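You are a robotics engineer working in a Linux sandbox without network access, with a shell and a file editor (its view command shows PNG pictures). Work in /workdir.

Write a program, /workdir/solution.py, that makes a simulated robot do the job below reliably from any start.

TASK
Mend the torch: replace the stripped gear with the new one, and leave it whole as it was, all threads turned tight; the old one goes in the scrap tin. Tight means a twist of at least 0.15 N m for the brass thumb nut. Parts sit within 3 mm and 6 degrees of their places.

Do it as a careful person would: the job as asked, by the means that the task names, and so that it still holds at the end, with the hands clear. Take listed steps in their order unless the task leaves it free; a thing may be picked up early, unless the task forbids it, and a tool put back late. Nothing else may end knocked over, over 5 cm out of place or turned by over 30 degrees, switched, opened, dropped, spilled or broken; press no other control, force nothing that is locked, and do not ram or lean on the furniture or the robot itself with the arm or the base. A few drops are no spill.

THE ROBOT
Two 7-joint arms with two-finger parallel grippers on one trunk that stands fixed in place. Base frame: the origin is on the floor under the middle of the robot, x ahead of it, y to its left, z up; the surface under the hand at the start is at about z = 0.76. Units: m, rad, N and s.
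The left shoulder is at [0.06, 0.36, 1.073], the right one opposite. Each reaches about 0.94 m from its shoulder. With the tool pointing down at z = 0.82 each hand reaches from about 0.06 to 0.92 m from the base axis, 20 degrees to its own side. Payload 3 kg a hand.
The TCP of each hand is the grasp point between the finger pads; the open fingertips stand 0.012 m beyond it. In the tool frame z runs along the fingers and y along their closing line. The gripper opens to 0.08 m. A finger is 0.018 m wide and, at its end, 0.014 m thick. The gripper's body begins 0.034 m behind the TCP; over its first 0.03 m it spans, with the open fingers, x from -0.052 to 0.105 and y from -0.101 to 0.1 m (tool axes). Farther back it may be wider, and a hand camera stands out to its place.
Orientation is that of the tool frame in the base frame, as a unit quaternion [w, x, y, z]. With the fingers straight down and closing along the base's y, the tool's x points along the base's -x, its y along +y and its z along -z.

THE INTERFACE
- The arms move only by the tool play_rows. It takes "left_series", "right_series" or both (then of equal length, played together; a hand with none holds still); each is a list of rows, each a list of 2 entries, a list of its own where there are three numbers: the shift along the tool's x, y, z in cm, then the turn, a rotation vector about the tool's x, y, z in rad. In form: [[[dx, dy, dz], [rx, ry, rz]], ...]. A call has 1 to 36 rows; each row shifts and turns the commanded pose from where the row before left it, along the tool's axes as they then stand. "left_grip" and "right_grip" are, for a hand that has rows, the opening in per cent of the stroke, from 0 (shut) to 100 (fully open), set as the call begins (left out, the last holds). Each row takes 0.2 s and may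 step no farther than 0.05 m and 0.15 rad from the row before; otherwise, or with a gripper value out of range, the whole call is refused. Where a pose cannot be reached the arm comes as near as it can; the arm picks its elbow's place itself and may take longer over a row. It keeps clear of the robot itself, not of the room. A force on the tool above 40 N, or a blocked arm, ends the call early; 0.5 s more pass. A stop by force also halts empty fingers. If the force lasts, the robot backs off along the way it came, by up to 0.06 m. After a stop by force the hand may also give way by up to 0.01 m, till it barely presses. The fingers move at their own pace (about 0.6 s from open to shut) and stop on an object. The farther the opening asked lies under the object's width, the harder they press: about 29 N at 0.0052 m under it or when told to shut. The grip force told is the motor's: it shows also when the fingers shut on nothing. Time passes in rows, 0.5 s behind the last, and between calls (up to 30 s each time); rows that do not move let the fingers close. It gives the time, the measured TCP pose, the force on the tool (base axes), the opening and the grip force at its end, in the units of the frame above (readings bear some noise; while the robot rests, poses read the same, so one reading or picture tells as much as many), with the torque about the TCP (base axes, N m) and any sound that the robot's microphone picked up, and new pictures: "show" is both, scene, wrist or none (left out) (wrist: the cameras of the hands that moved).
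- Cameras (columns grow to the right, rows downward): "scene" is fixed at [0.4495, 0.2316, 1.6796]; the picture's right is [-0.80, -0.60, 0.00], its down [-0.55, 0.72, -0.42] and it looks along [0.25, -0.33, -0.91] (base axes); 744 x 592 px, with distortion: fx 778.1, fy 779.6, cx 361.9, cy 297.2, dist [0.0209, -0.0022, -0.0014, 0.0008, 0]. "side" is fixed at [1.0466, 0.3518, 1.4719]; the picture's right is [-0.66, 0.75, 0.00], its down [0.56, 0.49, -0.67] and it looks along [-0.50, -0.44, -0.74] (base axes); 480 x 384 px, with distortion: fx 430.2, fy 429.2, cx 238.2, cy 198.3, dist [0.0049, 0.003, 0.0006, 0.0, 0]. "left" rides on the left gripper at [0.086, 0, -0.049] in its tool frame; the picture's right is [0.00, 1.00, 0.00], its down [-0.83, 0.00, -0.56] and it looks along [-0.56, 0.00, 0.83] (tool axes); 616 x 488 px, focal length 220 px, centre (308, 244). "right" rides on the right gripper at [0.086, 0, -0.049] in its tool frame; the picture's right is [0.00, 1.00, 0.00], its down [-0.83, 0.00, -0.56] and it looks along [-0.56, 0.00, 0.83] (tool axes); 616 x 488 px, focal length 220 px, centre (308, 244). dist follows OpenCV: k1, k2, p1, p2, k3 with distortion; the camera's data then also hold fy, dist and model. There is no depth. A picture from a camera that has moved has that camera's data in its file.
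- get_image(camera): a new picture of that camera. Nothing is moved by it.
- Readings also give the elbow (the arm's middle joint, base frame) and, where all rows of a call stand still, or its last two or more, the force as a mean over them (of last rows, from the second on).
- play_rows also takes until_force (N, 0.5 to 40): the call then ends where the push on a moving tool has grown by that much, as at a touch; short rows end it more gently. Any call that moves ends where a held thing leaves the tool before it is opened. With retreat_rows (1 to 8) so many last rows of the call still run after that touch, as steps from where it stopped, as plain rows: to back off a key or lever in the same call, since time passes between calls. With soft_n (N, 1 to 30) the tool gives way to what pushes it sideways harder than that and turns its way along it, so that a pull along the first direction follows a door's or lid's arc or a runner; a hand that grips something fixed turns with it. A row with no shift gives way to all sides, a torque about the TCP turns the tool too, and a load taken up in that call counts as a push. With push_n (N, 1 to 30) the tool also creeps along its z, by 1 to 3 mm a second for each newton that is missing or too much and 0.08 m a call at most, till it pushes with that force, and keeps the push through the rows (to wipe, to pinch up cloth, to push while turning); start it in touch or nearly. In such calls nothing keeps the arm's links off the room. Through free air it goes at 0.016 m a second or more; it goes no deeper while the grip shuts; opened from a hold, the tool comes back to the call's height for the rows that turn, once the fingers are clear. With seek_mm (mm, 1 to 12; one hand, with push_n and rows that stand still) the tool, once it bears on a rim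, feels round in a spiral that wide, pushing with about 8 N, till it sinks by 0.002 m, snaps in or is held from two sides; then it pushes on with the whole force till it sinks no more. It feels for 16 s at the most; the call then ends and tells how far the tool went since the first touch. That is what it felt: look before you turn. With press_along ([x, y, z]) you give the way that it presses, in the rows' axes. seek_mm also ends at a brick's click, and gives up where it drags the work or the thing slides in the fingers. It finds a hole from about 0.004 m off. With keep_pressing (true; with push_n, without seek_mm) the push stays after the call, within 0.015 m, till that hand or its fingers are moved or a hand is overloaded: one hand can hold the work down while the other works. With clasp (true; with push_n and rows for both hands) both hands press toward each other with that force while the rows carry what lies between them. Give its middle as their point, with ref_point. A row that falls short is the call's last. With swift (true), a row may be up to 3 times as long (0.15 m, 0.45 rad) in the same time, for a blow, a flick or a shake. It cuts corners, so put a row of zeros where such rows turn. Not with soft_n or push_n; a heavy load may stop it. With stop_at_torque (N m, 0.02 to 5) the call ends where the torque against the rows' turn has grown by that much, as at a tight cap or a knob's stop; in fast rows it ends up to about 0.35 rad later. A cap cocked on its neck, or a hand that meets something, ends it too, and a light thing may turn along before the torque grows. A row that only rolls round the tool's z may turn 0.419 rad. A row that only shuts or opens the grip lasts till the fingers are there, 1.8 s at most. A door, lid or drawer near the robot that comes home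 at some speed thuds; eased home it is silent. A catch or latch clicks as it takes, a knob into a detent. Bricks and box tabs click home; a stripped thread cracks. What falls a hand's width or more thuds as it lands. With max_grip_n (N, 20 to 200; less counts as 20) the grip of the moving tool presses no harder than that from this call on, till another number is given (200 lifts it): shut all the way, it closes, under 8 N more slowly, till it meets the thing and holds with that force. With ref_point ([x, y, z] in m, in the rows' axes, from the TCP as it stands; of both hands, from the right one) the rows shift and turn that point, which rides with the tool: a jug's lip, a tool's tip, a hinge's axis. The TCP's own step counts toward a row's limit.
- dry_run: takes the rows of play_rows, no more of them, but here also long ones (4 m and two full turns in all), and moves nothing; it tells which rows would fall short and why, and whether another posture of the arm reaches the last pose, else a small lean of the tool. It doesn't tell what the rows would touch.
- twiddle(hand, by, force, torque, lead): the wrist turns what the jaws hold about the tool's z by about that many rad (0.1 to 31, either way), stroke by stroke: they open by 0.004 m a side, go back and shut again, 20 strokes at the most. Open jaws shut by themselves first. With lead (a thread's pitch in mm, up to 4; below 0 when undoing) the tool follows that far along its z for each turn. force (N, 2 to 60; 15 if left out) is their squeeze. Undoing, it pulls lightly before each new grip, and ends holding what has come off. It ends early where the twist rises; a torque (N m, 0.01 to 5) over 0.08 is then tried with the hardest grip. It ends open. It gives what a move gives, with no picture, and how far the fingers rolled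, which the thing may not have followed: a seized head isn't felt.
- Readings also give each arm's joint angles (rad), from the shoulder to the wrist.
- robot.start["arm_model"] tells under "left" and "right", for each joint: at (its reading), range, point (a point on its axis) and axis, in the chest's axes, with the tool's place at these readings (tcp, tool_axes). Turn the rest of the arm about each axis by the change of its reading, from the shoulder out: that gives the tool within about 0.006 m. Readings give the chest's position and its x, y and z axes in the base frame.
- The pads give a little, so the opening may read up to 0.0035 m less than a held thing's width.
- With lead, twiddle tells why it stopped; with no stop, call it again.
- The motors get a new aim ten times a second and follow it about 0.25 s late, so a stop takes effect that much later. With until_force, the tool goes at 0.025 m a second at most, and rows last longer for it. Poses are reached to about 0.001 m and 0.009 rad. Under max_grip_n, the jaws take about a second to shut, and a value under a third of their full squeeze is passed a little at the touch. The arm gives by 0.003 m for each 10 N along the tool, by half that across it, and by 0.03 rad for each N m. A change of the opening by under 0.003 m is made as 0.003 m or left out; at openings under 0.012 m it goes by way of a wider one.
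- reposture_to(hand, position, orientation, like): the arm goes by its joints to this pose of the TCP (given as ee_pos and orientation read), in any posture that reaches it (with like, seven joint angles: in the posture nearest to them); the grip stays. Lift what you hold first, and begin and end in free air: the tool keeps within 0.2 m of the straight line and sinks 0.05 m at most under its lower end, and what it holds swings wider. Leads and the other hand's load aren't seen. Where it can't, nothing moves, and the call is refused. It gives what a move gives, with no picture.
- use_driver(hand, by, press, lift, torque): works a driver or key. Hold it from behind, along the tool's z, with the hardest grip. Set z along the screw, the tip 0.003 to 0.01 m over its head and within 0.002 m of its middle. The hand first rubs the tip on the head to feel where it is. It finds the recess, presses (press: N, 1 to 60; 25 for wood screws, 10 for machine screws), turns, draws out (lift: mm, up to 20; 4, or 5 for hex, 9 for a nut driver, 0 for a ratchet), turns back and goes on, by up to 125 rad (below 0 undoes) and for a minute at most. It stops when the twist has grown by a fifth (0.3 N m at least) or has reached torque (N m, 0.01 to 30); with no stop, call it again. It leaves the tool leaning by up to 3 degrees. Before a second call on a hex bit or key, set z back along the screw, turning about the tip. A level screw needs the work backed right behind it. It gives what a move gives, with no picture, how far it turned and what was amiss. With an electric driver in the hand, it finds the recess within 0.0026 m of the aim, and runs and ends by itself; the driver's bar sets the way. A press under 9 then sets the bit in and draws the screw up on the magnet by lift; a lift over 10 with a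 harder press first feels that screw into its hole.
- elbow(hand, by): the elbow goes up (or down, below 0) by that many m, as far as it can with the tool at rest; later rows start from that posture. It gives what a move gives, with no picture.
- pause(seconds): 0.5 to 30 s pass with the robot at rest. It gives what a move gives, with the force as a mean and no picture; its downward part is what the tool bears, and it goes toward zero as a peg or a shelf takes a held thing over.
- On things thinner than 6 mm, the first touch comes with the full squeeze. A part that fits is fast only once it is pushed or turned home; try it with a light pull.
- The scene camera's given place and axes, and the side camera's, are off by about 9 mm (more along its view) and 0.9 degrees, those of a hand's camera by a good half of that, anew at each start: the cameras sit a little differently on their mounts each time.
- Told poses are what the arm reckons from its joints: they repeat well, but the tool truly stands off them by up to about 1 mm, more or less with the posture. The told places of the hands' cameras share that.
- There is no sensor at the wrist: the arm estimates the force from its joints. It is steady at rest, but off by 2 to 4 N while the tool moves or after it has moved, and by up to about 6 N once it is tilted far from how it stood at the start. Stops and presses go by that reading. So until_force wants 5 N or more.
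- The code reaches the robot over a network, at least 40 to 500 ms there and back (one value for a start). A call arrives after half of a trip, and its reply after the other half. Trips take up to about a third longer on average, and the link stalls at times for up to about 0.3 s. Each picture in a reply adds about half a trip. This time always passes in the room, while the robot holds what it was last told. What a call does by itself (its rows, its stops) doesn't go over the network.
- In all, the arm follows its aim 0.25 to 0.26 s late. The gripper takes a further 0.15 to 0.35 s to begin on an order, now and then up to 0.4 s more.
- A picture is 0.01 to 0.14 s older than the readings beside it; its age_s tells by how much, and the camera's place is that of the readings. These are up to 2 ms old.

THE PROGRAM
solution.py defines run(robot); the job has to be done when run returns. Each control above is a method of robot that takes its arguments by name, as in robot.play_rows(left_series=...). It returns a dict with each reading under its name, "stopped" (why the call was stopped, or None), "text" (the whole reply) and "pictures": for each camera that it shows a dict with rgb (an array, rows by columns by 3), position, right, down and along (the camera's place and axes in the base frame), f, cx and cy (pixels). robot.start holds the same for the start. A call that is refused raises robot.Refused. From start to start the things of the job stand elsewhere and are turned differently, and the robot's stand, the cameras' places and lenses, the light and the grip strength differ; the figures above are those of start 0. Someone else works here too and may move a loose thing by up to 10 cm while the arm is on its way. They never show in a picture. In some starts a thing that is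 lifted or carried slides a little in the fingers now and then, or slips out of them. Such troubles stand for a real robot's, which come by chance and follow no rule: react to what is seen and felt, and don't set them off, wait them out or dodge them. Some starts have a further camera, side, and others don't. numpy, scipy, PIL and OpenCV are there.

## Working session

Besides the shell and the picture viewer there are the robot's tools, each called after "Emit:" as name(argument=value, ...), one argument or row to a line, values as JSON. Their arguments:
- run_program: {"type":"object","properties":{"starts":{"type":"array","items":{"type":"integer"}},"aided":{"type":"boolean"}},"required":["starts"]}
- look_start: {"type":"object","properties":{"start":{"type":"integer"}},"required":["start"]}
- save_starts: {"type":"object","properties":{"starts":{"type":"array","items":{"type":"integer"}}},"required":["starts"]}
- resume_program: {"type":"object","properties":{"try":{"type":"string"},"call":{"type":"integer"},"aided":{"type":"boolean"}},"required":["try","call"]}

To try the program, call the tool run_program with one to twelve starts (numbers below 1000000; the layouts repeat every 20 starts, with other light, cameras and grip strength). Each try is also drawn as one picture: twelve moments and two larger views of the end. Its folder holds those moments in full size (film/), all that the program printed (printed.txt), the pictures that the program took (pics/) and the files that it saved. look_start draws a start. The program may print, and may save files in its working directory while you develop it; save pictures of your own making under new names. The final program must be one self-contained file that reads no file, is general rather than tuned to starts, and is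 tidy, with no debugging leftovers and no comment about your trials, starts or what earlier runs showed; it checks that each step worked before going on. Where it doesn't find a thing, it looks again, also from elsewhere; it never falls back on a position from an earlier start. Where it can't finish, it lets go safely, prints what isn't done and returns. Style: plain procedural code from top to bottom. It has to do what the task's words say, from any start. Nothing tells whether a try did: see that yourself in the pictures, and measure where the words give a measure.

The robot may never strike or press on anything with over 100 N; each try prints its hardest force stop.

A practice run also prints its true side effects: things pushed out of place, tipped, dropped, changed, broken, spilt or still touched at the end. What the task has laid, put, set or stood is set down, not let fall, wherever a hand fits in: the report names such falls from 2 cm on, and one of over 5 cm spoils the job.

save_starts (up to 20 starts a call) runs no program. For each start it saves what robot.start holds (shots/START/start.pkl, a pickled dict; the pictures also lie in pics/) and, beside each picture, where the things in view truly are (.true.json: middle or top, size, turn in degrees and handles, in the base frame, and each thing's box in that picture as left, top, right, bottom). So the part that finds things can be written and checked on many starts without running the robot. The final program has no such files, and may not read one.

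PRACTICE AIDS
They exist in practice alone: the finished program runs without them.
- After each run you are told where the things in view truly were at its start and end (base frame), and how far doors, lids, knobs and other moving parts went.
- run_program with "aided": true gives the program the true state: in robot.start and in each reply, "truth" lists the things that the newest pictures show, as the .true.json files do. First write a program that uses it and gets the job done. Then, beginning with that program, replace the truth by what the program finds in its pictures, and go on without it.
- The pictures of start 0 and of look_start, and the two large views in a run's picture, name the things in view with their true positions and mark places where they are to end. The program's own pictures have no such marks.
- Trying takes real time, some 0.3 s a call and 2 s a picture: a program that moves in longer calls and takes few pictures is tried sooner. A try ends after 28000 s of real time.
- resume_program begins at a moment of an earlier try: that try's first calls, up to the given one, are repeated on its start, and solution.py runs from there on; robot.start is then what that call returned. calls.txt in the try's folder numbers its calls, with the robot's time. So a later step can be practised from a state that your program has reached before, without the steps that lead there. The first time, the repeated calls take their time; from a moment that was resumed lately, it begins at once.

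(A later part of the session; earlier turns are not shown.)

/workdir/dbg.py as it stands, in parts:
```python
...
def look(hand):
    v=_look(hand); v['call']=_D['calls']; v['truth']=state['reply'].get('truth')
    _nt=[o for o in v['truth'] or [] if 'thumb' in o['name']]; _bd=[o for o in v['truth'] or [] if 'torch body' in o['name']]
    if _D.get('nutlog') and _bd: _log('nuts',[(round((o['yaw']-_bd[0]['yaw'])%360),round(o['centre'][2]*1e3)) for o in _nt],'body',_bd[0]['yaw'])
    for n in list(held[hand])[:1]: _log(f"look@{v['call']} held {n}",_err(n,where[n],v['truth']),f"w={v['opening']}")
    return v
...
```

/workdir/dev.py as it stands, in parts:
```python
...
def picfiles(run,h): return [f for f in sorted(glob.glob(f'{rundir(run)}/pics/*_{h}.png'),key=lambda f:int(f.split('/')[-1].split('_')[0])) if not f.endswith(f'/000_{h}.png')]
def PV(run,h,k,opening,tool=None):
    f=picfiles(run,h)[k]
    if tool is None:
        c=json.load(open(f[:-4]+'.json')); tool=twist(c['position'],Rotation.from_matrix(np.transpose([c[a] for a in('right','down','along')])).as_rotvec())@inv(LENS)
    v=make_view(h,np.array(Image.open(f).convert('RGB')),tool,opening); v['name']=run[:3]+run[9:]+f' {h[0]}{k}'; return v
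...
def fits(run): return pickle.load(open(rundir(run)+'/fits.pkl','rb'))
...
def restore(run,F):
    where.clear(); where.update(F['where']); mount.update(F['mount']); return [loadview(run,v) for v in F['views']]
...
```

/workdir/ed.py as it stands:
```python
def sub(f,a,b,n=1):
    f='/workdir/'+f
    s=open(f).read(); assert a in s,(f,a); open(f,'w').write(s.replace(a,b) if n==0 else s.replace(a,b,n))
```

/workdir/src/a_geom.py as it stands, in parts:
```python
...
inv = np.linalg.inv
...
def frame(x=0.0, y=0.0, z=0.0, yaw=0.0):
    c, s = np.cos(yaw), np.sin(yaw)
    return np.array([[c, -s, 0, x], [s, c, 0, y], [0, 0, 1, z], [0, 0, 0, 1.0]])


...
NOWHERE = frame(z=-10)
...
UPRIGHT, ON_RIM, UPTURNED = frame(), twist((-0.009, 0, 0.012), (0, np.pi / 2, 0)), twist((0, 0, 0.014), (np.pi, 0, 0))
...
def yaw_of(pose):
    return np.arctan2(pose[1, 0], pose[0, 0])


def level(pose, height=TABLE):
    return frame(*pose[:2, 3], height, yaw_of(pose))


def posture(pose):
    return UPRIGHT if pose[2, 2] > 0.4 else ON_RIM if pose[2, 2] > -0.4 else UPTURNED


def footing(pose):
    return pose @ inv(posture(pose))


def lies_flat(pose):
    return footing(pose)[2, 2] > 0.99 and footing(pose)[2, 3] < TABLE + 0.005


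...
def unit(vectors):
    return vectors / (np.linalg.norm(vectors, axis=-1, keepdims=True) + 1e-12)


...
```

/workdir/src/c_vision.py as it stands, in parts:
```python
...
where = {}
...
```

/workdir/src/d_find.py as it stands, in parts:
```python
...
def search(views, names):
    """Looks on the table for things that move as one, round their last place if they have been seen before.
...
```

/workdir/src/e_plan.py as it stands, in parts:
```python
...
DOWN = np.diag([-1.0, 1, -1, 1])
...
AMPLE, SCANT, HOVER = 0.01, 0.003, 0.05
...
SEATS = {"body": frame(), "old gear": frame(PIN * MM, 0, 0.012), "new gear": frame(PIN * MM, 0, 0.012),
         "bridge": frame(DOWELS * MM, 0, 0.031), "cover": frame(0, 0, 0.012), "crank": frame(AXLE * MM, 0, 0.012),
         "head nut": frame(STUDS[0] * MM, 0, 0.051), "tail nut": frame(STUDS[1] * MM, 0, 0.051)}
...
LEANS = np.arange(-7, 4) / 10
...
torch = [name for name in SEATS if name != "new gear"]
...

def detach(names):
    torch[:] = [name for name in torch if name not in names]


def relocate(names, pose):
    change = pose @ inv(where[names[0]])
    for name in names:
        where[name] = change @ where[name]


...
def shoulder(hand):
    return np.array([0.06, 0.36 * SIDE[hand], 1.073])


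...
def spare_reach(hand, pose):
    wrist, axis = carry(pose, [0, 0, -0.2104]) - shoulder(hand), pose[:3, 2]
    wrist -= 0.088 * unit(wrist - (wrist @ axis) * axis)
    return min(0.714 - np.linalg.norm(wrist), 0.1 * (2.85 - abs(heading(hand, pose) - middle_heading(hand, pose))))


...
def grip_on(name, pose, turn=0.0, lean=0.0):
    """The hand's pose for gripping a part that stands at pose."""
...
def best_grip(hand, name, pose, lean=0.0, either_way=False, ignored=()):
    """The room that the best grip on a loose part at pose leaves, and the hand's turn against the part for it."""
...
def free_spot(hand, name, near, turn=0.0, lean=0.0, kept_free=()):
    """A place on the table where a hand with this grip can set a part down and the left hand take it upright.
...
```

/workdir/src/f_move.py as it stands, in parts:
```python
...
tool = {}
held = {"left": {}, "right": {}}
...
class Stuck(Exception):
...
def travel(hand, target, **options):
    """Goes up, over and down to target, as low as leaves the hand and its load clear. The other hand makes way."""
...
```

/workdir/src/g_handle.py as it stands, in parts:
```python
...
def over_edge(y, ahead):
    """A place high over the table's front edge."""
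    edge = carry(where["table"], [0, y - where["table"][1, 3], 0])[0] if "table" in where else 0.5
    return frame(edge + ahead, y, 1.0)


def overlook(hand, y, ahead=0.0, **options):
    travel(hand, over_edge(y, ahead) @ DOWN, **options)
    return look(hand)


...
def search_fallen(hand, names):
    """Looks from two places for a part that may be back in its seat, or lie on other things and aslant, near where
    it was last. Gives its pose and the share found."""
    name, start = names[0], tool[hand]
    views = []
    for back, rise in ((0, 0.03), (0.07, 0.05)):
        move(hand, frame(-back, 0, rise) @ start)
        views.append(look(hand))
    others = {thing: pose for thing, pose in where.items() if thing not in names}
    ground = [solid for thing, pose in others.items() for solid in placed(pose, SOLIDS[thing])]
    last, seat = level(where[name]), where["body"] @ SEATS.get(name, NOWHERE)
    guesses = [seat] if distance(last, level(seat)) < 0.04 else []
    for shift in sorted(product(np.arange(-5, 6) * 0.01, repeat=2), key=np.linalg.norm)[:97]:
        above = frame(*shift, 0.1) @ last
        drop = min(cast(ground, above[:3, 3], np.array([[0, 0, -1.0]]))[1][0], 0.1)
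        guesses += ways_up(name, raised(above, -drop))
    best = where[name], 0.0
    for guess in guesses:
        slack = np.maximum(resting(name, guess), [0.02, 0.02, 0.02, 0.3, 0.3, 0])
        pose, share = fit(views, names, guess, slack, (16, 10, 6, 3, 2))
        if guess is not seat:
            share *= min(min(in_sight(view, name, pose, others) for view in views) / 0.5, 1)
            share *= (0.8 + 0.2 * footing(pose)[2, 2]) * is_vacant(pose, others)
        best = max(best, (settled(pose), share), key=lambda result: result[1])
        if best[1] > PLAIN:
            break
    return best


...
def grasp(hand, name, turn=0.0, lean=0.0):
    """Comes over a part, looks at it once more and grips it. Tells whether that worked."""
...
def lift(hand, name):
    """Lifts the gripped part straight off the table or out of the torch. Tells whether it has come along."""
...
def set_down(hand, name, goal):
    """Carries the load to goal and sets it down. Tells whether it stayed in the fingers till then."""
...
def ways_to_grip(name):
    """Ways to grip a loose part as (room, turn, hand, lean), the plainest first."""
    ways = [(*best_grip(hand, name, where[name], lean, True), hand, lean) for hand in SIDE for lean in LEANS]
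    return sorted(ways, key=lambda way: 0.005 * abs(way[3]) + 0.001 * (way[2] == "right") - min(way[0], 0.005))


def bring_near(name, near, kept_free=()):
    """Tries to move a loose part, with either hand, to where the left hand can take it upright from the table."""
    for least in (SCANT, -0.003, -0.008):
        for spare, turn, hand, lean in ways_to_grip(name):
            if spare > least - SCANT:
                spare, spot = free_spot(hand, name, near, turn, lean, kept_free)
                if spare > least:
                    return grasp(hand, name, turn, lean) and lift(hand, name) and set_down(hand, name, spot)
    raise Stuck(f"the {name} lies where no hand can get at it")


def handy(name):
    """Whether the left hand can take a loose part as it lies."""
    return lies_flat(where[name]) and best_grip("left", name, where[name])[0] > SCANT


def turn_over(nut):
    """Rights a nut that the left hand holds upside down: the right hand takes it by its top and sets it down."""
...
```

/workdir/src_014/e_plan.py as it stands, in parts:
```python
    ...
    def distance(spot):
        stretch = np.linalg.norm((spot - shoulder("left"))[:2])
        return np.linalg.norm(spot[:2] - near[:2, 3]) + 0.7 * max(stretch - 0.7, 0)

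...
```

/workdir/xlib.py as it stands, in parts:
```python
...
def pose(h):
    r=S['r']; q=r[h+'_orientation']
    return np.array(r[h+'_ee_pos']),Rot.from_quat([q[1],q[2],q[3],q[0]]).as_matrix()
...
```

```bash
cd /workdir && cat ed.py && python3 - <<'EOF'
from ed import sub
sub('src/g_handle.py', '''    travel(hand, over_edge(y, ahead) @ DOWN, **options)
    return look(hand)
''', '''    pose = over_edge(y, ahead) @ DOWN
    while spare_reach(hand, pose) < 0.015 and distance(pose, frame(*shoulder(hand))) > 0.5:
        pose[:2, 3] += 0.01 * unit(shoulder(hand)[:2] - pose[:2, 3])
    travel(hand, pose, **options)
    return look(hand)
''')
sub('src/g_handle.py', '''    relocate(names, pose)
    if fallen or distance(pose, before) > 0.006:
''', '''    relocate(names, pose)
    if names[0] not in torch and distance(level(pose), level(seat_of(names[0]))) < 0.004:
        torch.extend(names)
    if fallen or distance(pose, before) > 0.006:
''')
sub('src/g_handle.py', '''    last, seat = level(where[name]), where["body"] @ SEATS.get(name, NOWHERE)
''', '''    last, seat = level(where[name]), seat_of(name)
''')
sub('src/e_plan.py', '''def detach(names):''', '''def seat_of(name):
    return where["body"] @ SEATS.get(name, frame(x=10))


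def detach(names):''')
sub('src/g_handle.py', '''    """Tries to move a loose part, with either hand, to where the left hand can take it upright from the table."""
    for least in (SCANT, -0.003, -0.008):
        for spare, turn, hand, lean in ways_to_grip(name):
            if spare > least - SCANT:
                spare, spot = free_spot(hand, name, near, turn, lean, kept_free)
                if spare > least:
                    return grasp(hand, name, turn, lean) and lift(hand, name) and set_down(hand, name, spot)
    raise Stuck(f"the {name} lies where no hand can get at it")
''', '''    """Tries to move a loose part, with either hand, to where the left hand can take it upright from the table.
    A nut that stands on its rim is set down with the hand at another lean, so that it comes to lie flat."""
    standing = posture(where[name]) is ON_RIM
    for least, (spare, turn, hand, lean) in product((SCANT, -0.003, -0.008), ways_to_grip(name)):
        if spare > least - SCANT:
            last_lean = lean if not standing else LEANS[0] if lean > -0.2 else LEANS[-1]
            spare, spot = free_spot(hand, name, near, turn, last_lean, kept_free)
            if spare > least:
                break
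    else:
        raise Stuck(f"the {name} lies where no hand can get at it")
    if grasp(hand, name, turn, lean) and lift(hand, name):
        if standing:
            held[hand][name] = inv(grip_on(name, frame(), turn, last_lean))
        set_down(hand, name, spot)
''')
sub('src/g_handle.py', '''    return lies_flat(where[name]) and best_grip("left", name, where[name])[0] > SCANT
''', '''    pose = where[name]
    return lies_flat(pose) and posture(pose) is not ON_RIM and best_grip("left", name, pose)[0] > SCANT
''')
EOF
grep -n 'where\["body"\] @ SEATS' src/*.py; cat t22.py; cat dev.py; cat dbg.py; cat mk.py
```

```text
def sub(f,a,b,n=1):
    f='/workdir/'+f
    s=open(f).read(); assert a in s,(f,a); open(f,'w').write(s.replace(a,b) if n==0 else s.replace(a,b,n))
src/e_plan.py:40:    return where["body"] @ SEATS.get(name, frame(x=10))
src/h_steps.py:60:        where["crank"] = where["body"] @ SEATS["crank"] @ frame(yaw=angle)
src/h_steps.py:72:    seat, blocks = where["body"] @ SEATS[nut], obstacles(torch + [nut])
src/h_steps.py:208:        seat = where["body"] @ SEATS[name]
from dev import *
run='035_start81'
F=[F for F in fits(run) if F['views'][-1]['call']==512][0]
restore(run,F)
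n=len(picfiles(run,'left'))
V=[PV(run,'left',k,.032) for k in range(n-8,n)]
RIM=twist((0,0,.012),(0,np.pi/2,0))@frame(z=-.009)
ims=[]
for v in V:
    r=[]
    for y in range(12):
        g=frame(.698,-.069,.76,y*np.pi/6)@RIM
        p,s=fit([v],['tail nut'],g,[.001,.03,.03,.5,.01,.001],(10,6,3,2))
        r.append((s,y,p))
    r.sort(key=lambda x:-x[0]); s,y,p=r[0]
    print(v['tool'][:3,3],[(round(a,2),b) for a,b,_ in r[:5]],p[:3,2],carry(p,[0,0,.007]))
    u=pixels(camera_of(v),np.array([.698,-.069,.772])).astype(int)
    ims.append(cv2.resize(drawfit(v,['tail nut'],k=5,box_=(max(u[0]-35,0),max(u[1]-35,0),u[0]+35,u[1]+35),poses=posed(['tail nut'],p)),(320,320)))
tile(ims,4,'v/a.png')
import sys,glob,os,pickle,time,json; sys.path.insert(0,'/workdir')
for f in sorted(glob.glob('/workdir/src/*.py')): exec(compile(open(f).read(),f,'exec'))
from tools import tile,label,zoom,start,truth
from PIL import Image
np.set_printoptions(precision=2,suppress=True,linewidth=200)
def rundir(r): return sorted(glob.glob(f'/workdir/runs/{r}'))[-1]
def picfiles(run,h): return [f for f in sorted(glob.glob(f'{rundir(run)}/pics/*_{h}.png'),key=lambda f:int(f.split('/')[-1].split('_')[0])) if not f.endswith(f'/000_{h}.png')]
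def PV(run,h,k,opening,tool=None):
    f=picfiles(run,h)[k]
    if tool is None:
        c=json.load(open(f[:-4]+'.json')); tool=twist(c['position'],Rotation.from_matrix(np.transpose([c[a] for a in('right','down','along')])).as_rotvec())@inv(LENS)
    v=make_view(h,np.array(Image.open(f).convert('RGB')),tool,opening); v['name']=run[:3]+run[9:]+f' {h[0]}{k}'; return v
def drawfit(v,names,k=3,pad=25,box_=None,poses=None):
    P,n,st,src=visible_edges(v,names,poses or where); uv=pixels(camera_of(v),P)
    if len(P)==0: return v['rgb'].copy()
    o,c=find_edges(v['image'],uv,n,st,3)
    x0,y0=np.maximum(uv.min(0)-pad,0).astype(int); x1,y1=np.minimum(uv.max(0)+pad,[616,488]).astype(int)
    if box_: x0,y0,x1,y1=box_
    z=zoom(v['rgb'],x0,y0,x1,y1,k,.8,0)
    for (a,b),oo,cc in zip(uv,o,c): cv2.circle(z,(int((a-x0+.5)*k),int((b-y0+.5)*k)),1,(0,255,0) if cc>0 and abs(oo)<1.5 else (255,0,255),-1)
    return label(z,v.get('name',''),col=(0,255,255))
def fits(run): return pickle.load(open(rundir(run)+'/fits.pkl','rb'))
_maps={}
def picmap(run):
    if run not in _maps:
        fs=sorted([f for f in glob.glob(f'{rundir(run)}/pics/*.png') if f.endswith(('left.png','right.png')) and not f.split('/')[-1].startswith('000')],key=lambda f:int(f.split('/')[-1].split('_')[0]))
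        import re
        L=[(int(n),int(k)) for n,k in re.findall(r'#(\d+) \[\d+\] . n=(\d+)',open(rundir(run)+'/log.txt').read())]
        cov={c for n,k in L for c in range(n-(k+35)//36+1,n+1)}; first=min(cov)
        looks=[c for c in range(first,max(cov)+3) if c not in cov]
        if first>2:
            looks=[c for c in looks if c<=max(max(cov),max(F['views'][-1]['call'] for F in fits(run)))]; fs=fs[-len(looks):]
        _maps[run]=dict(zip(looks,fs))
    return _maps[run]
def loadview(run,v):
    f=v.get('file') and rundir(run)+'/'+v['file'] or picmap(run)[v['call']]
    w=make_view(v['hand'],np.array(Image.open(f).convert('RGB')),v['tool'],v['opening']); w['name']=f"{run[:3]}s{run[9:]}@{v['call']}"; w['truth']=v['truth']; w['call']=v['call']; w['file']=f
    return w
def restore(run,F):
    where.clear(); where.update(F['where']); mount.update(F['mount']); return [loadview(run,v) for v in F['views']]
def posed(names,pose): return {**where,**{n:pose@inv(where[names[0]])@where[n] for n in names}}

# ================= dev only
import pickle as _pk, time as _time, sys as _sys, base64 as _b64
np.set_printoptions(precision=1,suppress=True,linewidth=220)
_D={'calls':0,'fits':[],'depth':0,'t0':_time.time(),'log':open('log.txt','w'),'truth':None,'quiet':0}
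def _log(*a):
    print('  '*_D['depth']+' '.join(str(x) for x in a),file=_D['log'],flush=True)
def _pp(T): return f"({T[0,3]*1e3:.1f} {T[1,3]*1e3:.1f} {T[2,3]*1e3:.1f} y{np.degrees(yaw_of(T)):.1f}{'' if T[2,2]>.99 else ' T%.0f'%np.degrees(np.arccos(np.clip(T[2,2],-1,1)))})"
def _short(x):
    if isinstance(x,np.ndarray): return _pp(x) if x.shape==(4,4) else (str(x*1e3) if x.size<8 else 'arr')
    if isinstance(x,(float,np.floating)): return '%.4f'%x
    if isinstance(x,dict): return 'view'
    if isinstance(x,(list,tuple)): return '['+', '.join(_short(y) for y in x[:5])+']'
    return str(x)
_play=play
def play(hand,rows,opening=None,**o):
    _D['calls']+=(len(rows)+35)//36; s=_play(hand,rows,opening,**o); r=state['reply']
    if r.get('truth'): _D['truth']=r['truth']
    _x=[l[:200] for l in r['text'].split('\n') if l and not l.startswith(('clock','left_','right_','chest','stopped','truth'))]+[k for k in r if not k.startswith(('clock','left_','right_','chest','stopped','truth','text','pictures'))]
    for l in _x:
        _k=''.join(c for c in l if not c.isdigit())[:40]; _D.setdefault('seen',{}); _D['seen'][_k]=_D['seen'].get(_k,0)+1
        if _D['seen'][_k]<4: _log('EXTRA',_D['calls'],l)
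    if not o.get('show') or s:
        _log(f"#{_D['calls']} [{r['clock']:.0f}] {hand[0]} n={len(rows)} {'' if opening is None else opening} {o or ''} {_pp(tool[hand]@DOWN)} F={r[hand+'_ft_force']} Tz={r[hand+'_ft_torque'][2]} w={r[hand+'_grip_width']} g={r[hand+'_grasp_force']}"+(f" q={np.round(r[hand+'_joint angles'],1)}" if len(rows)>9 else ''),'STOP: '+str(s) if s else '',[l for l in r['text'].split('\n') if 'sound' in l or 'short' in l] or '')
    return s
_sweep=sweep
def sweep(hand,t):
    _D['calls']+=1; _sweep(hand,t); r=state['reply']
    _log(f"#{_D['calls']} [{r['clock']:.0f}] {hand[0]} n=1 sweep {_pp(tool[hand]@DOWN)} q={np.round(r[hand+'_joint angles'],1)}",'STOP: '+str(r['stopped']) if r['stopped'] else '')
_look=look
def look(hand):
    v=_look(hand); v['call']=_D['calls']; v['truth']=state['reply'].get('truth')
    _nt=[o for o in v['truth'] or [] if 'thumb' in o['name']]; _bd=[o for o in v['truth'] or [] if 'torch body' in o['name']]
    if _D.get('nutlog') and _bd: _log('nuts',[(round((o['yaw']-_bd[0]['yaw'])%360),round(o['centre'][2]*1e3)) for o in _nt],'body',_bd[0]['yaw'])
    for n in list(held[hand])[:1]: _log(f"look@{v['call']} held {n}",_err(n,where[n],v['truth']),f"w={v['opening']}")
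    return v
_TN={'body':'torch body','cover':'torch cover','old gear':'stripped gear','new gear':'new gear','bridge':'bridge','tin':'scrap tin','head nut':'thumb nut','tail nut':'thumb nut'}
def _err(name,pose,tr):
    c=[o for o in tr or [] if name in _TN and _TN[name] in o['name'] and o.get('centre') and o.get('foot_top_z')]
    if not c: return ''
    p=carry(footing(pose),[-.027 if name=='body' else 0,0,0]); o=min(c,key=lambda o:np.hypot(*(p[:2]-o['centre'][:2])))
    e=np.r_[p[:2]-o['centre'][:2],p[2]-o['foot_top_z'][0]]*1e3
    return f"err {e} {'' if name in ROUND else round(np.degrees(wrap(yaw_of(pose)-np.radians(o['yaw']))),1)} tilt {o.get('tilt')}"
_fit=fit
def fit(views,names,guess,slack,*a):
    pose,share=_fit(views,names,guess,slack,*a)
    if not _D['quiet']:
        _log(f"fit@{views[-1]['call']} {names[0]} q={share:.2f} {_pp(pose)} d={untwist(inv(guess)@pose)*1e3}",_err(names[0],pose,views[-1]['truth']))
        _D['fits'].append(dict(views=[{k:v[k] for k in ('hand','tool','opening','call','truth')} for v in views],names=list(names),guess=guess,slack=slack,a=a,where=dict(where),mount=dict(mount),pose=pose,share=share))
    return pose,share
def _wrap(name,quiet=0,ck=0):
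    f=globals()[name]
    def g(*a,**k):
        t=_time.time(); _log('>',name,*map(_short,a)); _D['depth']+=1; _D['quiet']+=quiet
        try: r=f(*a,**k)
        finally: _D['depth']-=1; _D['quiet']-=quiet
        if r is not None or ck: _log('<',name,_short(r),'%.0fs'%(_time.time()-t))
        if ck and _D['depth']==0:
            _D.setdefault('res',[]).append(r); _pk.dump(_D['fits'],open('fits.pkl','wb'))
            _pk.dump(dict(where=where,torch=torch,held=held,mount=mount,lens_offsets=lens_offsets,calls=_D['calls'],res=_D['res'],state={k:v for k,v in state.items() if k not in('robot','reply')}),open(f"ck{len(_D['res'])}.pkl",'wb'))
            _log(f"ck{len(_D['res'])} {name} {a[0] if a and isinstance(a[0],str) else ''} call {_D['calls']} t={state['reply']['clock']:.0f} real={_time.time()-_D['t0']:.0f}")
            if len(_D['res'])==_STOP: raise SystemExit
        return r
    def h(*a,**k):
        if ck and _D['depth']==0 and _D.get('skip'): return _D['skip'].pop(0)
        return g(*a,**k)
    globals()[name]=h
for _n in ('search','find_furniture','calibrate','search_fallen'): _wrap(_n,quiet=1)
for _n in _STEPS: _wrap(_n,ck=1)
for _n in ('find','grasp','lift','set_down','park','bring_near','pick','unscrew','insert','tighten','comes_off','free_spot','best_torch_place','drags_torch','put_in_tin','turn_over'): 
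    if _n in globals(): _wrap(_n)
_dt=drags_torch
def drags_torch(*a,**k):
    _D['nutlog']=1
    try: return _dt(*a,**k)
    finally: _D['nutlog']=0
_run=run
def run(robot):
    if _CK:
        c=_pk.loads(_b64.b64decode(_CK)); where.update(c['where']); torch[:]=c['torch']; held.update(c['held']); mount.update(c['mount']); lens_offsets.update(c['lens_offsets']); state.update(c['state'])
        _D['calls']=c['calls']; _D['res']=list(c['res']); _D['skip']=list(c['res'])
    try: _run(robot)
    except SystemExit: pass
    finally: _pk.dump(_D['fits'],open('fits.pkl','wb'))
"""mk.py [final] [stop=N] [ck=path] [extra=file]"""
import sys,glob,base64
o=dict(a.split('=') if '=' in a else (a,1) for a in sys.argv[1:])
s=''.join(open(f).read() for f in sorted(glob.glob('/workdir/src/*.py')))
if 'final' not in o:
    if 'extra' in o: s+='\n'+open(o['extra']).read()
    steps=('survey','make_room','swing_crank','take_nut_off','take_out','take_old_gear_out','mount_part','screw_on','scrap_old_gear','slide_torch')
    s+=f"\n_STOP={o.get('stop',0)}\n_STEPS={steps!r}\n_CK={base64.b64encode(open(o['ck'],'rb').read()) if 'ck' in o else None!r}\n"+open('/workdir/dbg.py').read()
open('/workdir/solution.py','w').write(s)
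```

```bash
cd /workdir && ls runs | tail -30; grep "^ck" runs/035_start81/log.txt; grep "^ck" runs/035_start75/log.txt; tail -30 runs/035_start81/log.txt | cut -c1-200
```

```text
028_start52
028_start60
028_start61
028_start62
028_start63
028_start64
028_start65
028_start66
028_start67
028_start68
028_start69
028_start70
029_start61
030_start60
031_start60
032_start60
033_start60
034_start62
035_start71
035_start72
035_start73
035_start74
035_start75
035_start76
035_start77
035_start78
035_start79
035_start80
035_start81
035_start82
ck1 survey  call 20 t=47 real=95
ck2 make_room  call 46 t=121 real=172
ck3 swing_crank  call 60 t=148 real=205
ck4 take_nut_off tail nut call 137 t=305 real=449
ck5 slide_torch  call 137 t=305 real=449
ck6 take_nut_off head nut call 215 t=463 real=666
ck7 take_out cover call 227 t=492 real=706
ck8 take_out bridge call 239 t=519 real=733
ck9 take_old_gear_out  call 265 t=569 real=783
ck10 mount_part new gear call 285 t=608 real=822
ck11 mount_part bridge call 305 t=642 real=858
ck12 mount_part cover call 327 t=684 real=919
ck13 swing_crank  call 330 t=690 real=924
ck14 screw_on head nut call 496 t=966 real=1454
ck15 slide_torch  call 505 t=984 real=1471
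ck1 survey  call 20 t=50 real=113
ck2 make_room  call 55 t=135 real=197
ck3 swing_crank  call 69 t=167 real=234
ck4 take_nut_off tail nut call 146 t=343 real=507
ck5 slide_torch  call 146 t=343 real=507
ck6 take_nut_off head nut call 223 t=517 real=764
        > find left tail nut
          > search_fallen left [tail nut]
            #516 [1007] l n=2   (711.1 -72.8 839.5 y-167.4) F=[-0.5, -2.0, -1.1] Tz=-0.16 w=0.032 g=0.2  
            #518 [1010] l n=4   (641.4 -73.3 859.6 y-167.3) F=[-0.8, -1.9, -0.3] Tz=-0.01 w=0.032 g=0.0  
          < search_fallen [(696.8 -76.9 768.4 y86.2 T59), 0.4908] 25s
          #520 [1039] l n=29   (713.6 -73.3 999.3 y0.2) F=[-1.8, -0.1, -0.3] Tz=-0.03 w=0.032 g=0.0 q=[ 0.5  0.9  0.1  0.8 -0.1  1.4  0.6]  
          > search [view] [tail nut]
          < search [(835.1 -44.6 774.0 y-0.0 T180), 0.4783] 12s
          #522 [1053] l n=6   (682.8 26.5 1000.1 y0.2) F=[-1.9, -1.7, -2.1] Tz=-0.07 w=0.032 g=0.1  
          > search [view] [tail nut]
          < search [(708.2 -75.3 760.0 y0.0), 0.5200] 12s
          EXTRA 524 left hand out of reach, approached as far as the arm can: row 8 (row 8: the arm is stretched; short by 0.016 m and 0.0 rad)
          EXTRA 524 left hand out of reach, approached as far as the arm can
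          #524 [1071] l n=10   (681.3 -134.6 999.4 y-0.2) F=[0.3, -0.7, -1.2] Tz=0.09 w=0.032 g=0.0 q=[ 0.6  1.1  0.1  0.6 -0.1  1.5  0.7]  ['left hand out of reach, approached as far as the arm can: 
          > search [view] [tail nut]
          < search [(840.7 -104.5 774.0 y-0.0 T180), 0.5500] 11s
          #526 [1089] l n=12   (683.5 147.3 1000.8 y-0.1) F=[-0.3, -1.6, -1.9] Tz=-0.03 w=0.032 g=0.0 q=[ 0.3  0.4  0.   1.7 -0.   1.   0.3]  
          > search [view] [tail nut]
          < search [(699.3 -69.2 760.0 y-0.0), 0.5238] 11s
          EXTRA 528 left hand out of reach, approached as far as the arm can: row 12 (row 12: the arm is stretched; short by 0.023 m and 0.0 rad)
          #528 [1108] l n=18   (682.7 -132.8 999.7 y0.0) F=[0.8, -1.7, -0.7] Tz=0.03 w=0.032 g=0.0 q=[ 0.6  1.1  0.1  0.5 -0.1  1.5  0.7]  ['left hand out of reach, approached as far as the arm can: r
          > search [view] [tail nut]
          < search [(840.7 -133.1 774.0 y-0.0 T180), 0.5500] 11s
          #530 [1123] l n=6   (690.0 -124.4 999.2 y0.0) F=[0.2, -1.2, -2.6] Tz=-0.03 w=0.032 g=0.1  ['left hand out of reach, approached as far as the arm can: row 2 (row 2: the arm is stretched; shor
          > search [view] [tail nut]
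          < search [(697.5 -64.4 774.0 y-0.0 T180), 0.5556] 13s
#532 [1138] l n=1 0.04  (690.2 -124.1 999.9 y0.0) F=[0.7, -1.6, -1.3] Tz=0.02 w=0.04 g=0.2  
#533 [1144] l n=25   (689.2 -123.7 1006.5 y0.0) F=[-1.3, -2.8, -0.9] Tz=-0.1 w=0.04 g=0.0 q=[ 0.6  1.1  0.1  0.4 -0.1  1.6  0.7]  ['left hand out of reach, approached as far as the arm can: row 1 (row
#534 [1145] r n=1 0.032299999999999995  (449.8 -450.0 1029.9 y0.1) F=[0.6, -2.6, -1.2] Tz=0.11 w=0.0323 g=0.1  
#535 [1147] r n=4   (449.8 -450.0 1029.9 y0.1) F=[0.6, -2.5, -1.3] Tz=0.11 w=0.0323 g=0.1  
```

```bash
cd /workdir && sed -i 's|seat, blocks = where\["body"\] @ SEATS\[nut\], obstacles|seat, blocks = seat_of(nut), obstacles|; s|        seat = where\["body"\] @ SEATS\[name\]|        seat = seat_of(name)|; s|where\["crank"\] = where\["body"\] @ SEATS\["crank"\] @ frame|where["crank"] = seat_of("crank") @ frame|' src/h_steps.py && cat > t23.py <<'EOF'
from dev import *
import dev
run='035_start81'
F=[F for F in fits(run) if F['views'][-1]['call']==512][0]
restore(run,F)
torch[:]=[n for n in torch if n not in('tail nut','old gear')]+['new gear']
n=len(picfiles(run,'left'))
V=[PV(run,'left',k,.032) for k in range(n-8,n)]
print(where['tail nut'][:3,3])
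def pp(p): return f"{footing(p)[:3,3]*1e3} yaw {np.degrees(yaw_of(footing(p))):.0f} zz {p[2,2]:.2f}"
for v in V:
    t=time.time(); p,s=search([v],['tail nut']); print(v['name'],pp(p),round(s,2),round(time.time()-t))
it=iter(V[:2])
dev.move=lambda *a,**k:None; dev.look=lambda h:next(it); tool['left']=V[0]['tool']
t=time.time(); p,s=search_fallen('left',['tail nut']); print('fallen',pp(p),round(s,2),round(time.time()-t))
EOF
OMP_NUM_THREADS=1 python3 t23.py
```

```text
[ 0.71 -0.1   0.78]
03581 l149 [695.87 -67.23 760.  ] yaw 109 zz -0.00 0.84 39
03581 l150 [697.4 -67.1 760. ] yaw -71 zz -0.00 0.68 42
03581 l151 [698.79 -66.92 760.  ] yaw 108 zz -0.00 0.91 1
03581 l152 [698.56 -66.55 760.  ] yaw 111 zz 0.00 0.95 0
03581 l153 [698.99 -66.82 760.  ] yaw 108 zz 0.00 0.94 0
03581 l154 [697.38 -66.98 760.  ] yaw 106 zz -0.00 1.0 0
03581 l155 [698.35 -66.62 760.  ] yaw 111 zz 0.00 1.0 0
03581 l156 [698.7  -66.71 760.  ] yaw 108 zz 0.00 0.95 0
fallen [697.26 -67.48 760.  ] yaw 109 zz 0.00 0.86 32
```

```bash
cd /workdir && tail -42 runs/035_start75/log.txt | cut -c1-170
```

```text
    > pick cover
      > grasp left cover
        #224 [521] l n=15 0.028  (766.7 136.4 875.6 y-88.2) F=[-0.1, 0.4, 0.7] Tz=0.07 w=0.028 g=0.0 q=[ 0.3  0.8 -0.   1.3  0.   1.  -1.2]  
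        > find left cover
          fit@225 body q=0.90 (767.8 132.2 760.1 y-88.1) d=[ 0.7  1.1  0.1  0.9 -6.8  0.3] 
          fit@225 body q=0.91 (767.8 132.2 760.1 y-88.1) d=[ 0.7  1.1  0.1  0.7 -6.9  0.2] 
        < find True 1s
        #226 [524] l n=3   (767.7 136.2 856.8 y-88.1) F=[-0.3, -1.0, 0.5] Tz=-0.02 w=0.028 g=0.0  
        #227 [527] l n=8  {'until_force': 7} (767.8 137.2 826.2 y-88.2) F=[-2.3, -1.9, 1.4] Tz=0.05 w=0.028 g=0.1  
        #228 [529] l n=1 0 {'max_grip_n': 36} (768.2 136.9 827.0 y-88.4) F=[-1.1, -1.9, 3.2] Tz=-0.1 w=0.0134 g=35.4  
      < grasp True 9s
      > lift left cover
        #229 [531] l n=13   (768.2 137.5 867.3 y-88.3) F=[-0.7, -1.1, -0.1] Tz=-0.07 w=0.0048 g=0.2 q=[ 0.3  0.8 -0.   1.3  0.   1.  -1.2] STOP: stopped in row 9 (left ha
        look@230 held cover  w=0.0
        #231 [534] l n=1 0.028  (768.2 137.5 867.2 y-88.3) F=[-0.7, -2.4, -0.9] Tz=-0.06 w=0.028 g=0.0  
        > find left cover
          > search_fallen left [cover, crank]
            #232 [535] l n=2   (767.8 137.6 896.3 y-88.3) F=[0.0, 0.7, 0.0] Tz=-0.08 w=0.028 g=0.0  
            #234 [538] l n=4   (697.9 137.5 917.3 y-88.3) F=[-1.1, -2.0, -1.4] Tz=0.03 w=0.028 g=0.0  
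          < search_fallen [(770.1 89.5 772.5 y-87.8), 0.3590] 18s
          #236 [557] l n=16   (663.2 132.6 999.7 y0.2) F=[0.4, -1.1, 0.3] Tz=-0.16 w=0.028 g=0.1 q=[ 0.5  0.4 -0.2  1.8  0.1  1.   0.3]  
          > search [view] [cover, crank]
          < search [(853.2 45.6 760.2 y-46.6), 0.2727] 7s
          #238 [568] l n=6   (633.3 232.6 1000.0 y0.1) F=[-0.6, -0.8, 0.4] Tz=-0.01 w=0.028 g=0.1  
          > search [view] [cover, crank]
          < search [(840.3 64.4 759.9 y179.1), 0.3636] 7s
          #240 [579] l n=10   (633.2 32.6 1000.4 y0.1) F=[0.4, -0.6, 0.1] Tz=-0.04 w=0.028 g=0.1 q=[ 0.6  0.4 -0.1  1.7  0.1  1.   0.5]  
          > search [view] [cover, crank]
          < search [(830.5 178.5 759.8 y13.5), 0.2720] 8s
          #242 [591] l n=14   (635.1 353.2 999.6 y0.0) F=[0.3, -0.9, -0.7] Tz=-0.04 w=0.028 g=0.1 q=[ 0.3  0.2 -0.3  2.1  0.1  0.9 -0. ]  
          > search [view] [cover, crank]
          < search [(840.0 59.2 759.6 y-179.4), 0.3725] 8s
          #244 [604] l n=18   (631.5 -87.6 999.1 y-0.3) F=[0.2, 0.1, 1.0] Tz=0.04 w=0.028 g=0.0 q=[ 0.7  0.6 -0.1  1.3  0.1  1.2  0.6]  
          > search [view] [cover, crank]
          < search [(828.1 229.9 759.9 y-133.2), 0.2273] 8s
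          #246 [616] l n=10   (703.7 132.9 1000.6 y-0.3) F=[0.3, -1.2, 0.9] Tz=-0.16 w=0.028 g=0.1 q=[ 0.5  0.5 -0.2  1.6  0.1  1.1  0.3]  
          > search [view] [cover, crank]
          < search [(627.0 92.9 760.3 y179.8), 0.1852] 9s
#248 [628] l n=1 0.036000000000000004  (703.7 132.8 1000.6 y0.2) F=[0.2, -1.4, 1.5] Tz=-0.12 w=0.0361 g=0.1  
#249 [632] l n=16   (451.6 451.4 1032.2 y-0.3) F=[-1.2, -0.2, 1.5] Tz=-0.11 w=0.0361 g=0.0 q=[ 0.2 -0.4 -0.4  2.6 -0.2  1.  -0.1]  
#250 [633] r n=1 0.038  (449.8 -450.1 1029.8 y0.0) F=[-0.1, 0.7, -2.1] Tz=0.07 w=0.0381 g=0.0  
#251 [635] r n=4   (449.8 -450.1 1029.8 y0.0) F=[-0.1, 0.7, -2.0] Tz=0.08 w=0.0381 g=0.1  
```

```bash
cd /workdir && python3 mk.py ck=runs/035_start81/ck15.pkl && python3 -c "import ast;ast.parse(open('solution.py').read())"
```

```text
(no output)
```

Emit:
resume_program(
  try="035_start81",
  call=505,
)

```text
start 81: the program ran to its end; ended at 1521 s after 252 calls; force stops 0; side effects: wt worn on the floor; wt worn was dropped, not set down; picture: runs/036_start81/film.png
truly, at the start (base frame, m): torch body middle [0.812, 0.137, 0.792], turned -92.0 degrees; new gear middle [0.822, -0.119, 0.769], turned -92.0 degrees; torch cover middle [0.811, 0.11, 0.798], turned -92.0 degrees; brass thumb nut middle [0.813, 0.169, 0.818], turned -92.0 degrees; brass thumb nut middle [0.808, 0.03, 0.818], turned -92.0 degrees; torch crank middle [0.809, 0.068, 0.842], turned -92.0 degrees; scrap top [0.926, -0.14, 0.764], turned 49.0 degrees
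truly, at the end (base frame, m): torch body middle [0.8, 0.154, 0.792], turned -104.0 degrees; new gear middle [0.795, 0.137, 0.781], turned 92.0 degrees; torch cover middle [0.793, 0.127, 0.798], turned -104.0 degrees; brass thumb nut middle [0.807, 0.185, 0.818], turned -43.0 degrees; brass thumb nut middle [0.774, 0.05, 0.818], turned 145.0 degrees; torch crank middle [0.784, 0.087, 0.842], turned -104.0 degrees; stripped gear middle [0.597, -0.13, 0.009], turned 81.0 degrees; scrap top [0.926, -0.14, 0.764], turned 49.0 degrees; scrap tin middle [0.926, -0.14, 0.771], turned 49.0 degrees; leaflet middle [0.991, 0.146, 0.905], turned -90.0 degrees
truly, parts that move: dial turns from 0 (shut) to 355 (open) degrees: 0 at the start, 0 to 0 on the way, 0 at the end
Not done: the tin is nowhere to be seen
```

```bash
cd /workdir && grep -v "^ *fit@" runs/036_start81/log.txt | cut -c1-150 | grep -v "^ *#.* n=[1-9] " | head -70; echo ....; tail -75 runs/036_start81/log.txt | cut -c1-170
```

```text
> screw_on tail nut
  > pick tail nut
    > bring_near tail nut (712.8 -93.1 757.4 y60.1)
      > free_spot left tail nut (712.8 -93.1 757.4 y60.1) 1.8326 -0.1000 []
      < free_spot [0.0100, (727.8 -52.2 760.0 y-30.0)] 1s
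      > grasp left tail nut 1.8326 -0.1000
        EXTRA 506 left joints allow a turn about the tool's z of: [1.222, -5.061]
        EXTRA 506 left joints allow a turn about the tool's z of
        #506 [992] l n=31 0.032  (712.4 -92.6 826.6 y165.2) F=[-0.8, 0.0, -2.0] Tz=-0.07 w=0.032 g=0.0 q=[ 0.3  1.1  0.5  1.  -0.6  1.  -2.6]  
        > find left tail nut
          EXTRA 507 left joints allow a turn about the tool's z of: [1.222, -5.061]
        < find True 2s
      < grasp True 9s
      > lift left tail nut
        look@512 held tail nut  w=0.0239
      < lift True 3s
      > set_down left tail nut (727.8 -52.2 760.0 y-30.0)
        #514 [1005] l n=39   (697.0 -85.8 807.9 y-139.6) F=[-1.6, -0.5, -1.0] Tz=-0.04 w=0.0 g=26.3 q=[ 0.4  1.1  0.4  1.  -0.5  1.  -1.6] STOP: stopp
        look@515 held tail nut  w=0.0
        > find left tail nut
          > search_fallen left [tail nut]
          < search_fallen [(691.4 -56.2 760.0 y115.8), 0.8060] 26s
        < find False 26s
      < set_down False 30s
    > grasp left tail nut
      #521 [1037] l n=12 0.032  (691.4 -56.5 827.7 y-79.1) F=[1.2, 0.0, 0.0] Tz=0.03 w=0.032 g=0.2 q=[ 0.4  1.   0.3  1.2 -0.2  1.  -0.7]  
      > find left tail nut
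      < find False 1s
    < grasp False 13s
    > grasp left tail nut
      > find left tail nut
      < find True 2s
    < grasp True 6s
    > lift left tail nut
      look@529 held tail nut  w=0.0236
    < lift True 3s
    > turn_over tail nut
      #530 [1055] l n=23   (692.3 -55.1 858.7 y-79.1) F=[-0.5, -0.7, -0.4] Tz=0.01 w=0.0 g=26.5 q=[ 0.4  0.9  0.3  1.2 -0.2  1.  -0.7] STOP: stopped i
      look@531 held tail nut  w=0.0
      > find left tail nut
        > search_fallen left [tail nut]
        < search_fallen [(722.1 -34.6 760.0 y-79.1), 0.9999] 21s
      < find False 21s
    > grasp left tail nut
      #537 [1085] l n=23 0.032  (722.4 -35.2 828.7 y55.9) F=[-0.7, -1.6, -1.6] Tz=-0.07 w=0.032 g=0.1 q=[ 0.6  1.  -0.1  1.1  0.1  1.   1.5]  
      > find left tail nut
        > search [view] [tail nut]
        < search [(724.7 -132.1 760.0 y0.0), 0.9153] 0s
      < find False 2s
    < grasp False 13s
    > bring_near tail nut (724.7 -132.1 760.0 y0.0)
      > free_spot left tail nut (724.7 -132.1 760.0 y0.0) 2.6180 -0.2000 []
      < free_spot [0.0100, (727.8 -52.2 760.0 y60.0)] 1s
      > grasp left tail nut 2.6180 -0.2000
        #540 [1098] l n=40 0.032  (722.9 -130.4 827.7 y150.0 T12) F=[-0.4, -1.2, 0.5] Tz=0.04 w=0.032 g=0.0 q=[ 0.4  1.2  0.5  0.9 -0.6  0.9 -2.8]  
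        > find left tail nut
        < find True 1s
      < grasp True 10s
      > lift left tail nut
        look@546 held tail nut  w=0.024
      < lift True 3s
      > set_down left tail nut (727.8 -52.2 760.0 y60.0)
        #547 [1110] l n=11   (724.9 -53.8 808.5 y-149.9 T11) F=[-1.1, -1.3, -1.6] Tz=-0.01 w=0.024 g=33.8 q=[ 0.4  1.1  0.3  1.1 -0.5  0.9 -1.8]  
        look@548 held tail nut  w=0.024
      < set_down True 8s
    > grasp left tail nut
      #552 [1123] l n=29 0.032  (728.7 -52.1 826.5 y45.0) F=[-0.2, -1.8, -1.0] Tz=-0.07 w=0.032 g=0.1 q=[ 0.6  1.1 -0.1  0.9  0.1  1.1  1.3]  
      > find left tail nut
      < find True 1s
    < grasp True 8s
....
    #723 [1425] l n=28   (450.4 451.0 1029.7 y0.1) F=[0.9, -0.3, -2.0] Tz=-0.09 w=0.0241 g=0.0 q=[ 0.1 -0.4 -0.3  2.6 -0.2  1.  -0.1]  
    #724 [1426] l n=1 sweep (450.0 449.4 1029.9 y0.1) q=[-0.2 -0.4 -0.   2.6 -0.   0.9 -0.2] 
    EXTRA 725 right joints allow a turn about the tool's z of: [0.873, -5.411]
    EXTRA 725 right joints allow a turn about the tool's z of
    #725 [1432] r n=26 0.024  (744.8 -39.3 831.0 y-74.9 T40) F=[-0.4, -2.0, -1.1] Tz=0.01 w=0.0243 g=0.1 q=[0.1 1.  0.3 1.2 0.6 1.  1.2]  
    > find right old gear
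      EXTRA 726 right joints allow a turn about the tool's z of: [0.873, -5.411]
      fit@726 old gear q=0.00 (742.8 -32.2 760.0 y30.2) d=[ 0. -0.  0.  0.  0. -0.] 
      fit@726 old gear q=0.00 (742.8 -32.2 760.0 y30.2) d=[ 0. -0.  0.  0.  0. -0.] 
      > search [view] [old gear]
      < search [(761.1 -26.4 760.0 y0.0), 0.5385] 4s
      #727 [1443] r n=19   (712.3 -32.3 1000.1 y0.1) F=[0.5, -1.3, 0.0] Tz=-0.02 w=0.0243 g=0.1 q=[ 0.3  0.7  0.2  1.3 -0.1  1.2  0.5]  
      > search [view] [old gear]
      < search [(744.7 -33.4 760.0 y0.0), 1.0000] 0s
      #729 [1448] r n=19   (744.7 -38.3 830.9 y-74.8 T41) F=[3.3, -1.4, -0.6] Tz=0.31 w=0.0243 g=0.0 q=[0.1 1.  0.3 1.2 0.6 1.  1.2]  
    < find True 14s
    #730 [1450] r n=5   (743.5 -41.0 813.4 y-105.6 T40) F=[0.6, 0.1, -0.6] Tz=0.2 w=0.0243 g=0.0  
    #731 [1453] r n=8  {'until_force': 7} (742.3 -40.3 782.9 y-104.5 T40) F=[2.1, -1.2, 0.8] Tz=0.3 w=0.0243 g=0.0  
    #732 [1454] r n=1 0 {'max_grip_n': 20} (742.3 -40.3 783.0 y-104.5 T40) F=[2.1, -1.0, 0.9] Tz=0.29 w=0.0109 g=17.6  
  < grasp True 27s
  > lift right old gear
    #733 [1456] r n=5   (742.0 -40.5 803.7 y-104.6 T40) F=[0.4, -1.4, -1.3] Tz=-0.02 w=0.0109 g=17.7  
    look@734 held old gear  w=0.0109
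    fit@734 old gear q=0.60 (744.8 -33.5 782.3 y-0.1) d=[-0.  -0.   1.9  0.2 -4.   0. ] 
  < lift True 3s
  > put_in_tin right 4.4506 -0.7000
    EXTRA 736 right hand out of reach, approached as far as the arm can: row 1 (row 1: the arm is stretched; short by 0.001 m and 0.105 rad)
    EXTRA 736 right hand out of reach, approached as far as the arm can
    #736 [1471] r n=60   (668.3 -91.5 837.1 y-0.5 T40) F=[1.4, -1.7, -0.6] Tz=0.12 w=0.0109 g=17.2 q=[ 0.2  1.4  0.3  0.5 -0.   2.   0.4]  ['right hand out of reach, appr
    look@737 held old gear  w=0.0109
    fit@737 old gear q=0.59 (661.6 -91.0 815.9 y104.3) d=[-0.  -0.   1.3  0.2 -2.1  0. ] 
    > find right tin
      look@738 held old gear  w=0.0109
      fit@738 tin q=0.00 (931.6 -139.3 760.0 y49.4) d=[0. 0. 0. 0. 0. 0.] 
      fit@738 tin q=0.00 (931.6 -139.3 760.0 y49.4) d=[0. 0. 0. 0. 0. 0.] 
      > search [view] [tin]
      < search [(0.0 0.0 0.0 y0.0), 0.0000] 0s
      EXTRA 739 right hand out of reach, approached as far as the arm can: row 6 (row 6: the arm is stretched; short by 0.01 m and 0.0 rad)
      #739 [1478] r n=16   (666.3 -93.0 937.0 y-0.2 T40) F=[0.4, -2.8, -1.6] Tz=0.15 w=0.0109 g=18.0 q=[ 0.2  1.2  0.3  0.5 -0.   2.1  0.5]  ['right hand out of reach, ap
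      look@740 held old gear  w=0.0108
      > search [view] [tin]
      < search [(0.0 0.0 0.0 y0.0), 0.0000] 0s
      #741 [1482] r n=11   (664.2 -93.1 960.5 y-0.1 T40) F=[0.1, -3.0, -2.2] Tz=-0.03 w=0.0108 g=17.1 q=[0.2 1.2 0.3 0.5 0.  2.1 0.5]  ['right hand out of reach, approach
      look@742 held old gear  w=0.0108
      > search [view] [tin]
      < search [(0.0 0.0 0.0 y0.0), 0.0000] 0s
      #743 [1488] r n=11   (663.3 -94.0 969.3 y-0.3 T40) F=[0.2, -1.9, -0.8] Tz=0.16 w=0.0108 g=17.7 q=[0.2 1.2 0.3 0.5 0.  2.1 0.5]  ['right hand out of reach, approache
      look@744 held old gear  w=0.0108
      > search [view] [tin]
      < search [(0.0 0.0 0.0 y0.0), 0.0000] 0s
      #745 [1492] r n=13   (661.4 -95.1 984.3 y-0.5 T40) F=[-0.4, -0.3, -2.2] Tz=0.05 w=0.0108 g=16.9 q=[0.2 1.2 0.3 0.4 0.  2.2 0.5]  ['right hand out of reach, approach
      look@746 held old gear  w=0.0108
      > search [view] [tin]
      < search [(0.0 0.0 0.0 y0.0), 0.0000] 0s
      #747 [1500] r n=16   (664.2 -116.9 1000.4 y-0.8 T36) F=[-1.2, -1.7, -0.2] Tz=-0.02 w=0.0108 g=17.6 q=[ 0.3  1.3  0.4  0.1 -0.1  2.3  0.5]  ['right hand out of reach
      look@748 held old gear  w=0.0108
      > search [view] [tin]
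      < search [(0.0 0.0 0.0 y0.0), 0.0000] 0s
      #749 [1502] r n=8   (681.3 -119.2 1001.6 y-0.3 T32) F=[1.0, -4.5, 0.4] Tz=-0.14 w=0.0108 g=17.8  ['right hand out of reach, approached as far as the arm can: row 3 
      look@750 held old gear  w=0.0108
      > search [view] [tin]
      < search [(0.0 0.0 0.0 y0.0), 0.0000] 1s
#751 [1505] l n=1 0.032100000000000004  (450.0 449.7 1030.0 y0.1) F=[1.4, 0.2, -2.4] Tz=0.02 w=0.0321 g=0.0  
#752 [1506] l n=4   (450.0 449.7 1030.0 y0.1) F=[1.4, 0.2, -2.6] Tz=0.03 w=0.0321 g=0.1  
> free_spot right old gear (677.3 -118.8 977.3 y104.1 T8)
< free_spot [0.0100, (727.8 -52.2 760.0 y90.0)] 1s
> set_down right old gear (727.8 -52.2 760.0 y90.0)
  #753 [1511] r n=17   (687.7 -109.8 1001.0 y-2.5 T33) F=[0.6, -2.1, -0.8] Tz=-0.07 w=0.0108 g=17.4 q=[ 0.2  1.2  0.5  0.4 -0.2  2.1  0.5]  ['right hand out of reach, app
  look@754 held old gear  w=0.0108
  fit@754 old gear q=0.68 (683.4 -108.7 980.3 y102.3) d=[-0.  -0.   3.6  0.3 -1.8  0. ] 
  #756 [1516] r n=59  {'until_force': 7} (691.3 -102.2 966.3 y-4.1 T34) F=[-1.0, -1.9, 0.4] Tz=-0.07 w=0.0108 g=17.3 q=[ 0.2  1.2  0.3  0.5 -0.   2.   0.5]  ['right hand 
EXTRA 757 heard: thud, thud
EXTRA 757 heard
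#757 [1517] r n=1 0.019  (691.0 -102.1 965.3 y-4.0 T34) F=[-0.2, -1.3, 0.4] Tz=-0.01 w=0.0188 g=0.0  
#758 [1521] r n=20   (689.6 -102.5 977.4 y-4.0 T34) F=[0.0, -3.4, -2.2] Tz=-0.12 w=0.0188 g=0.1 q=[ 0.2  1.2  0.3  0.4 -0.   2.1  0.5]  ['right hand out of reach, approac
```

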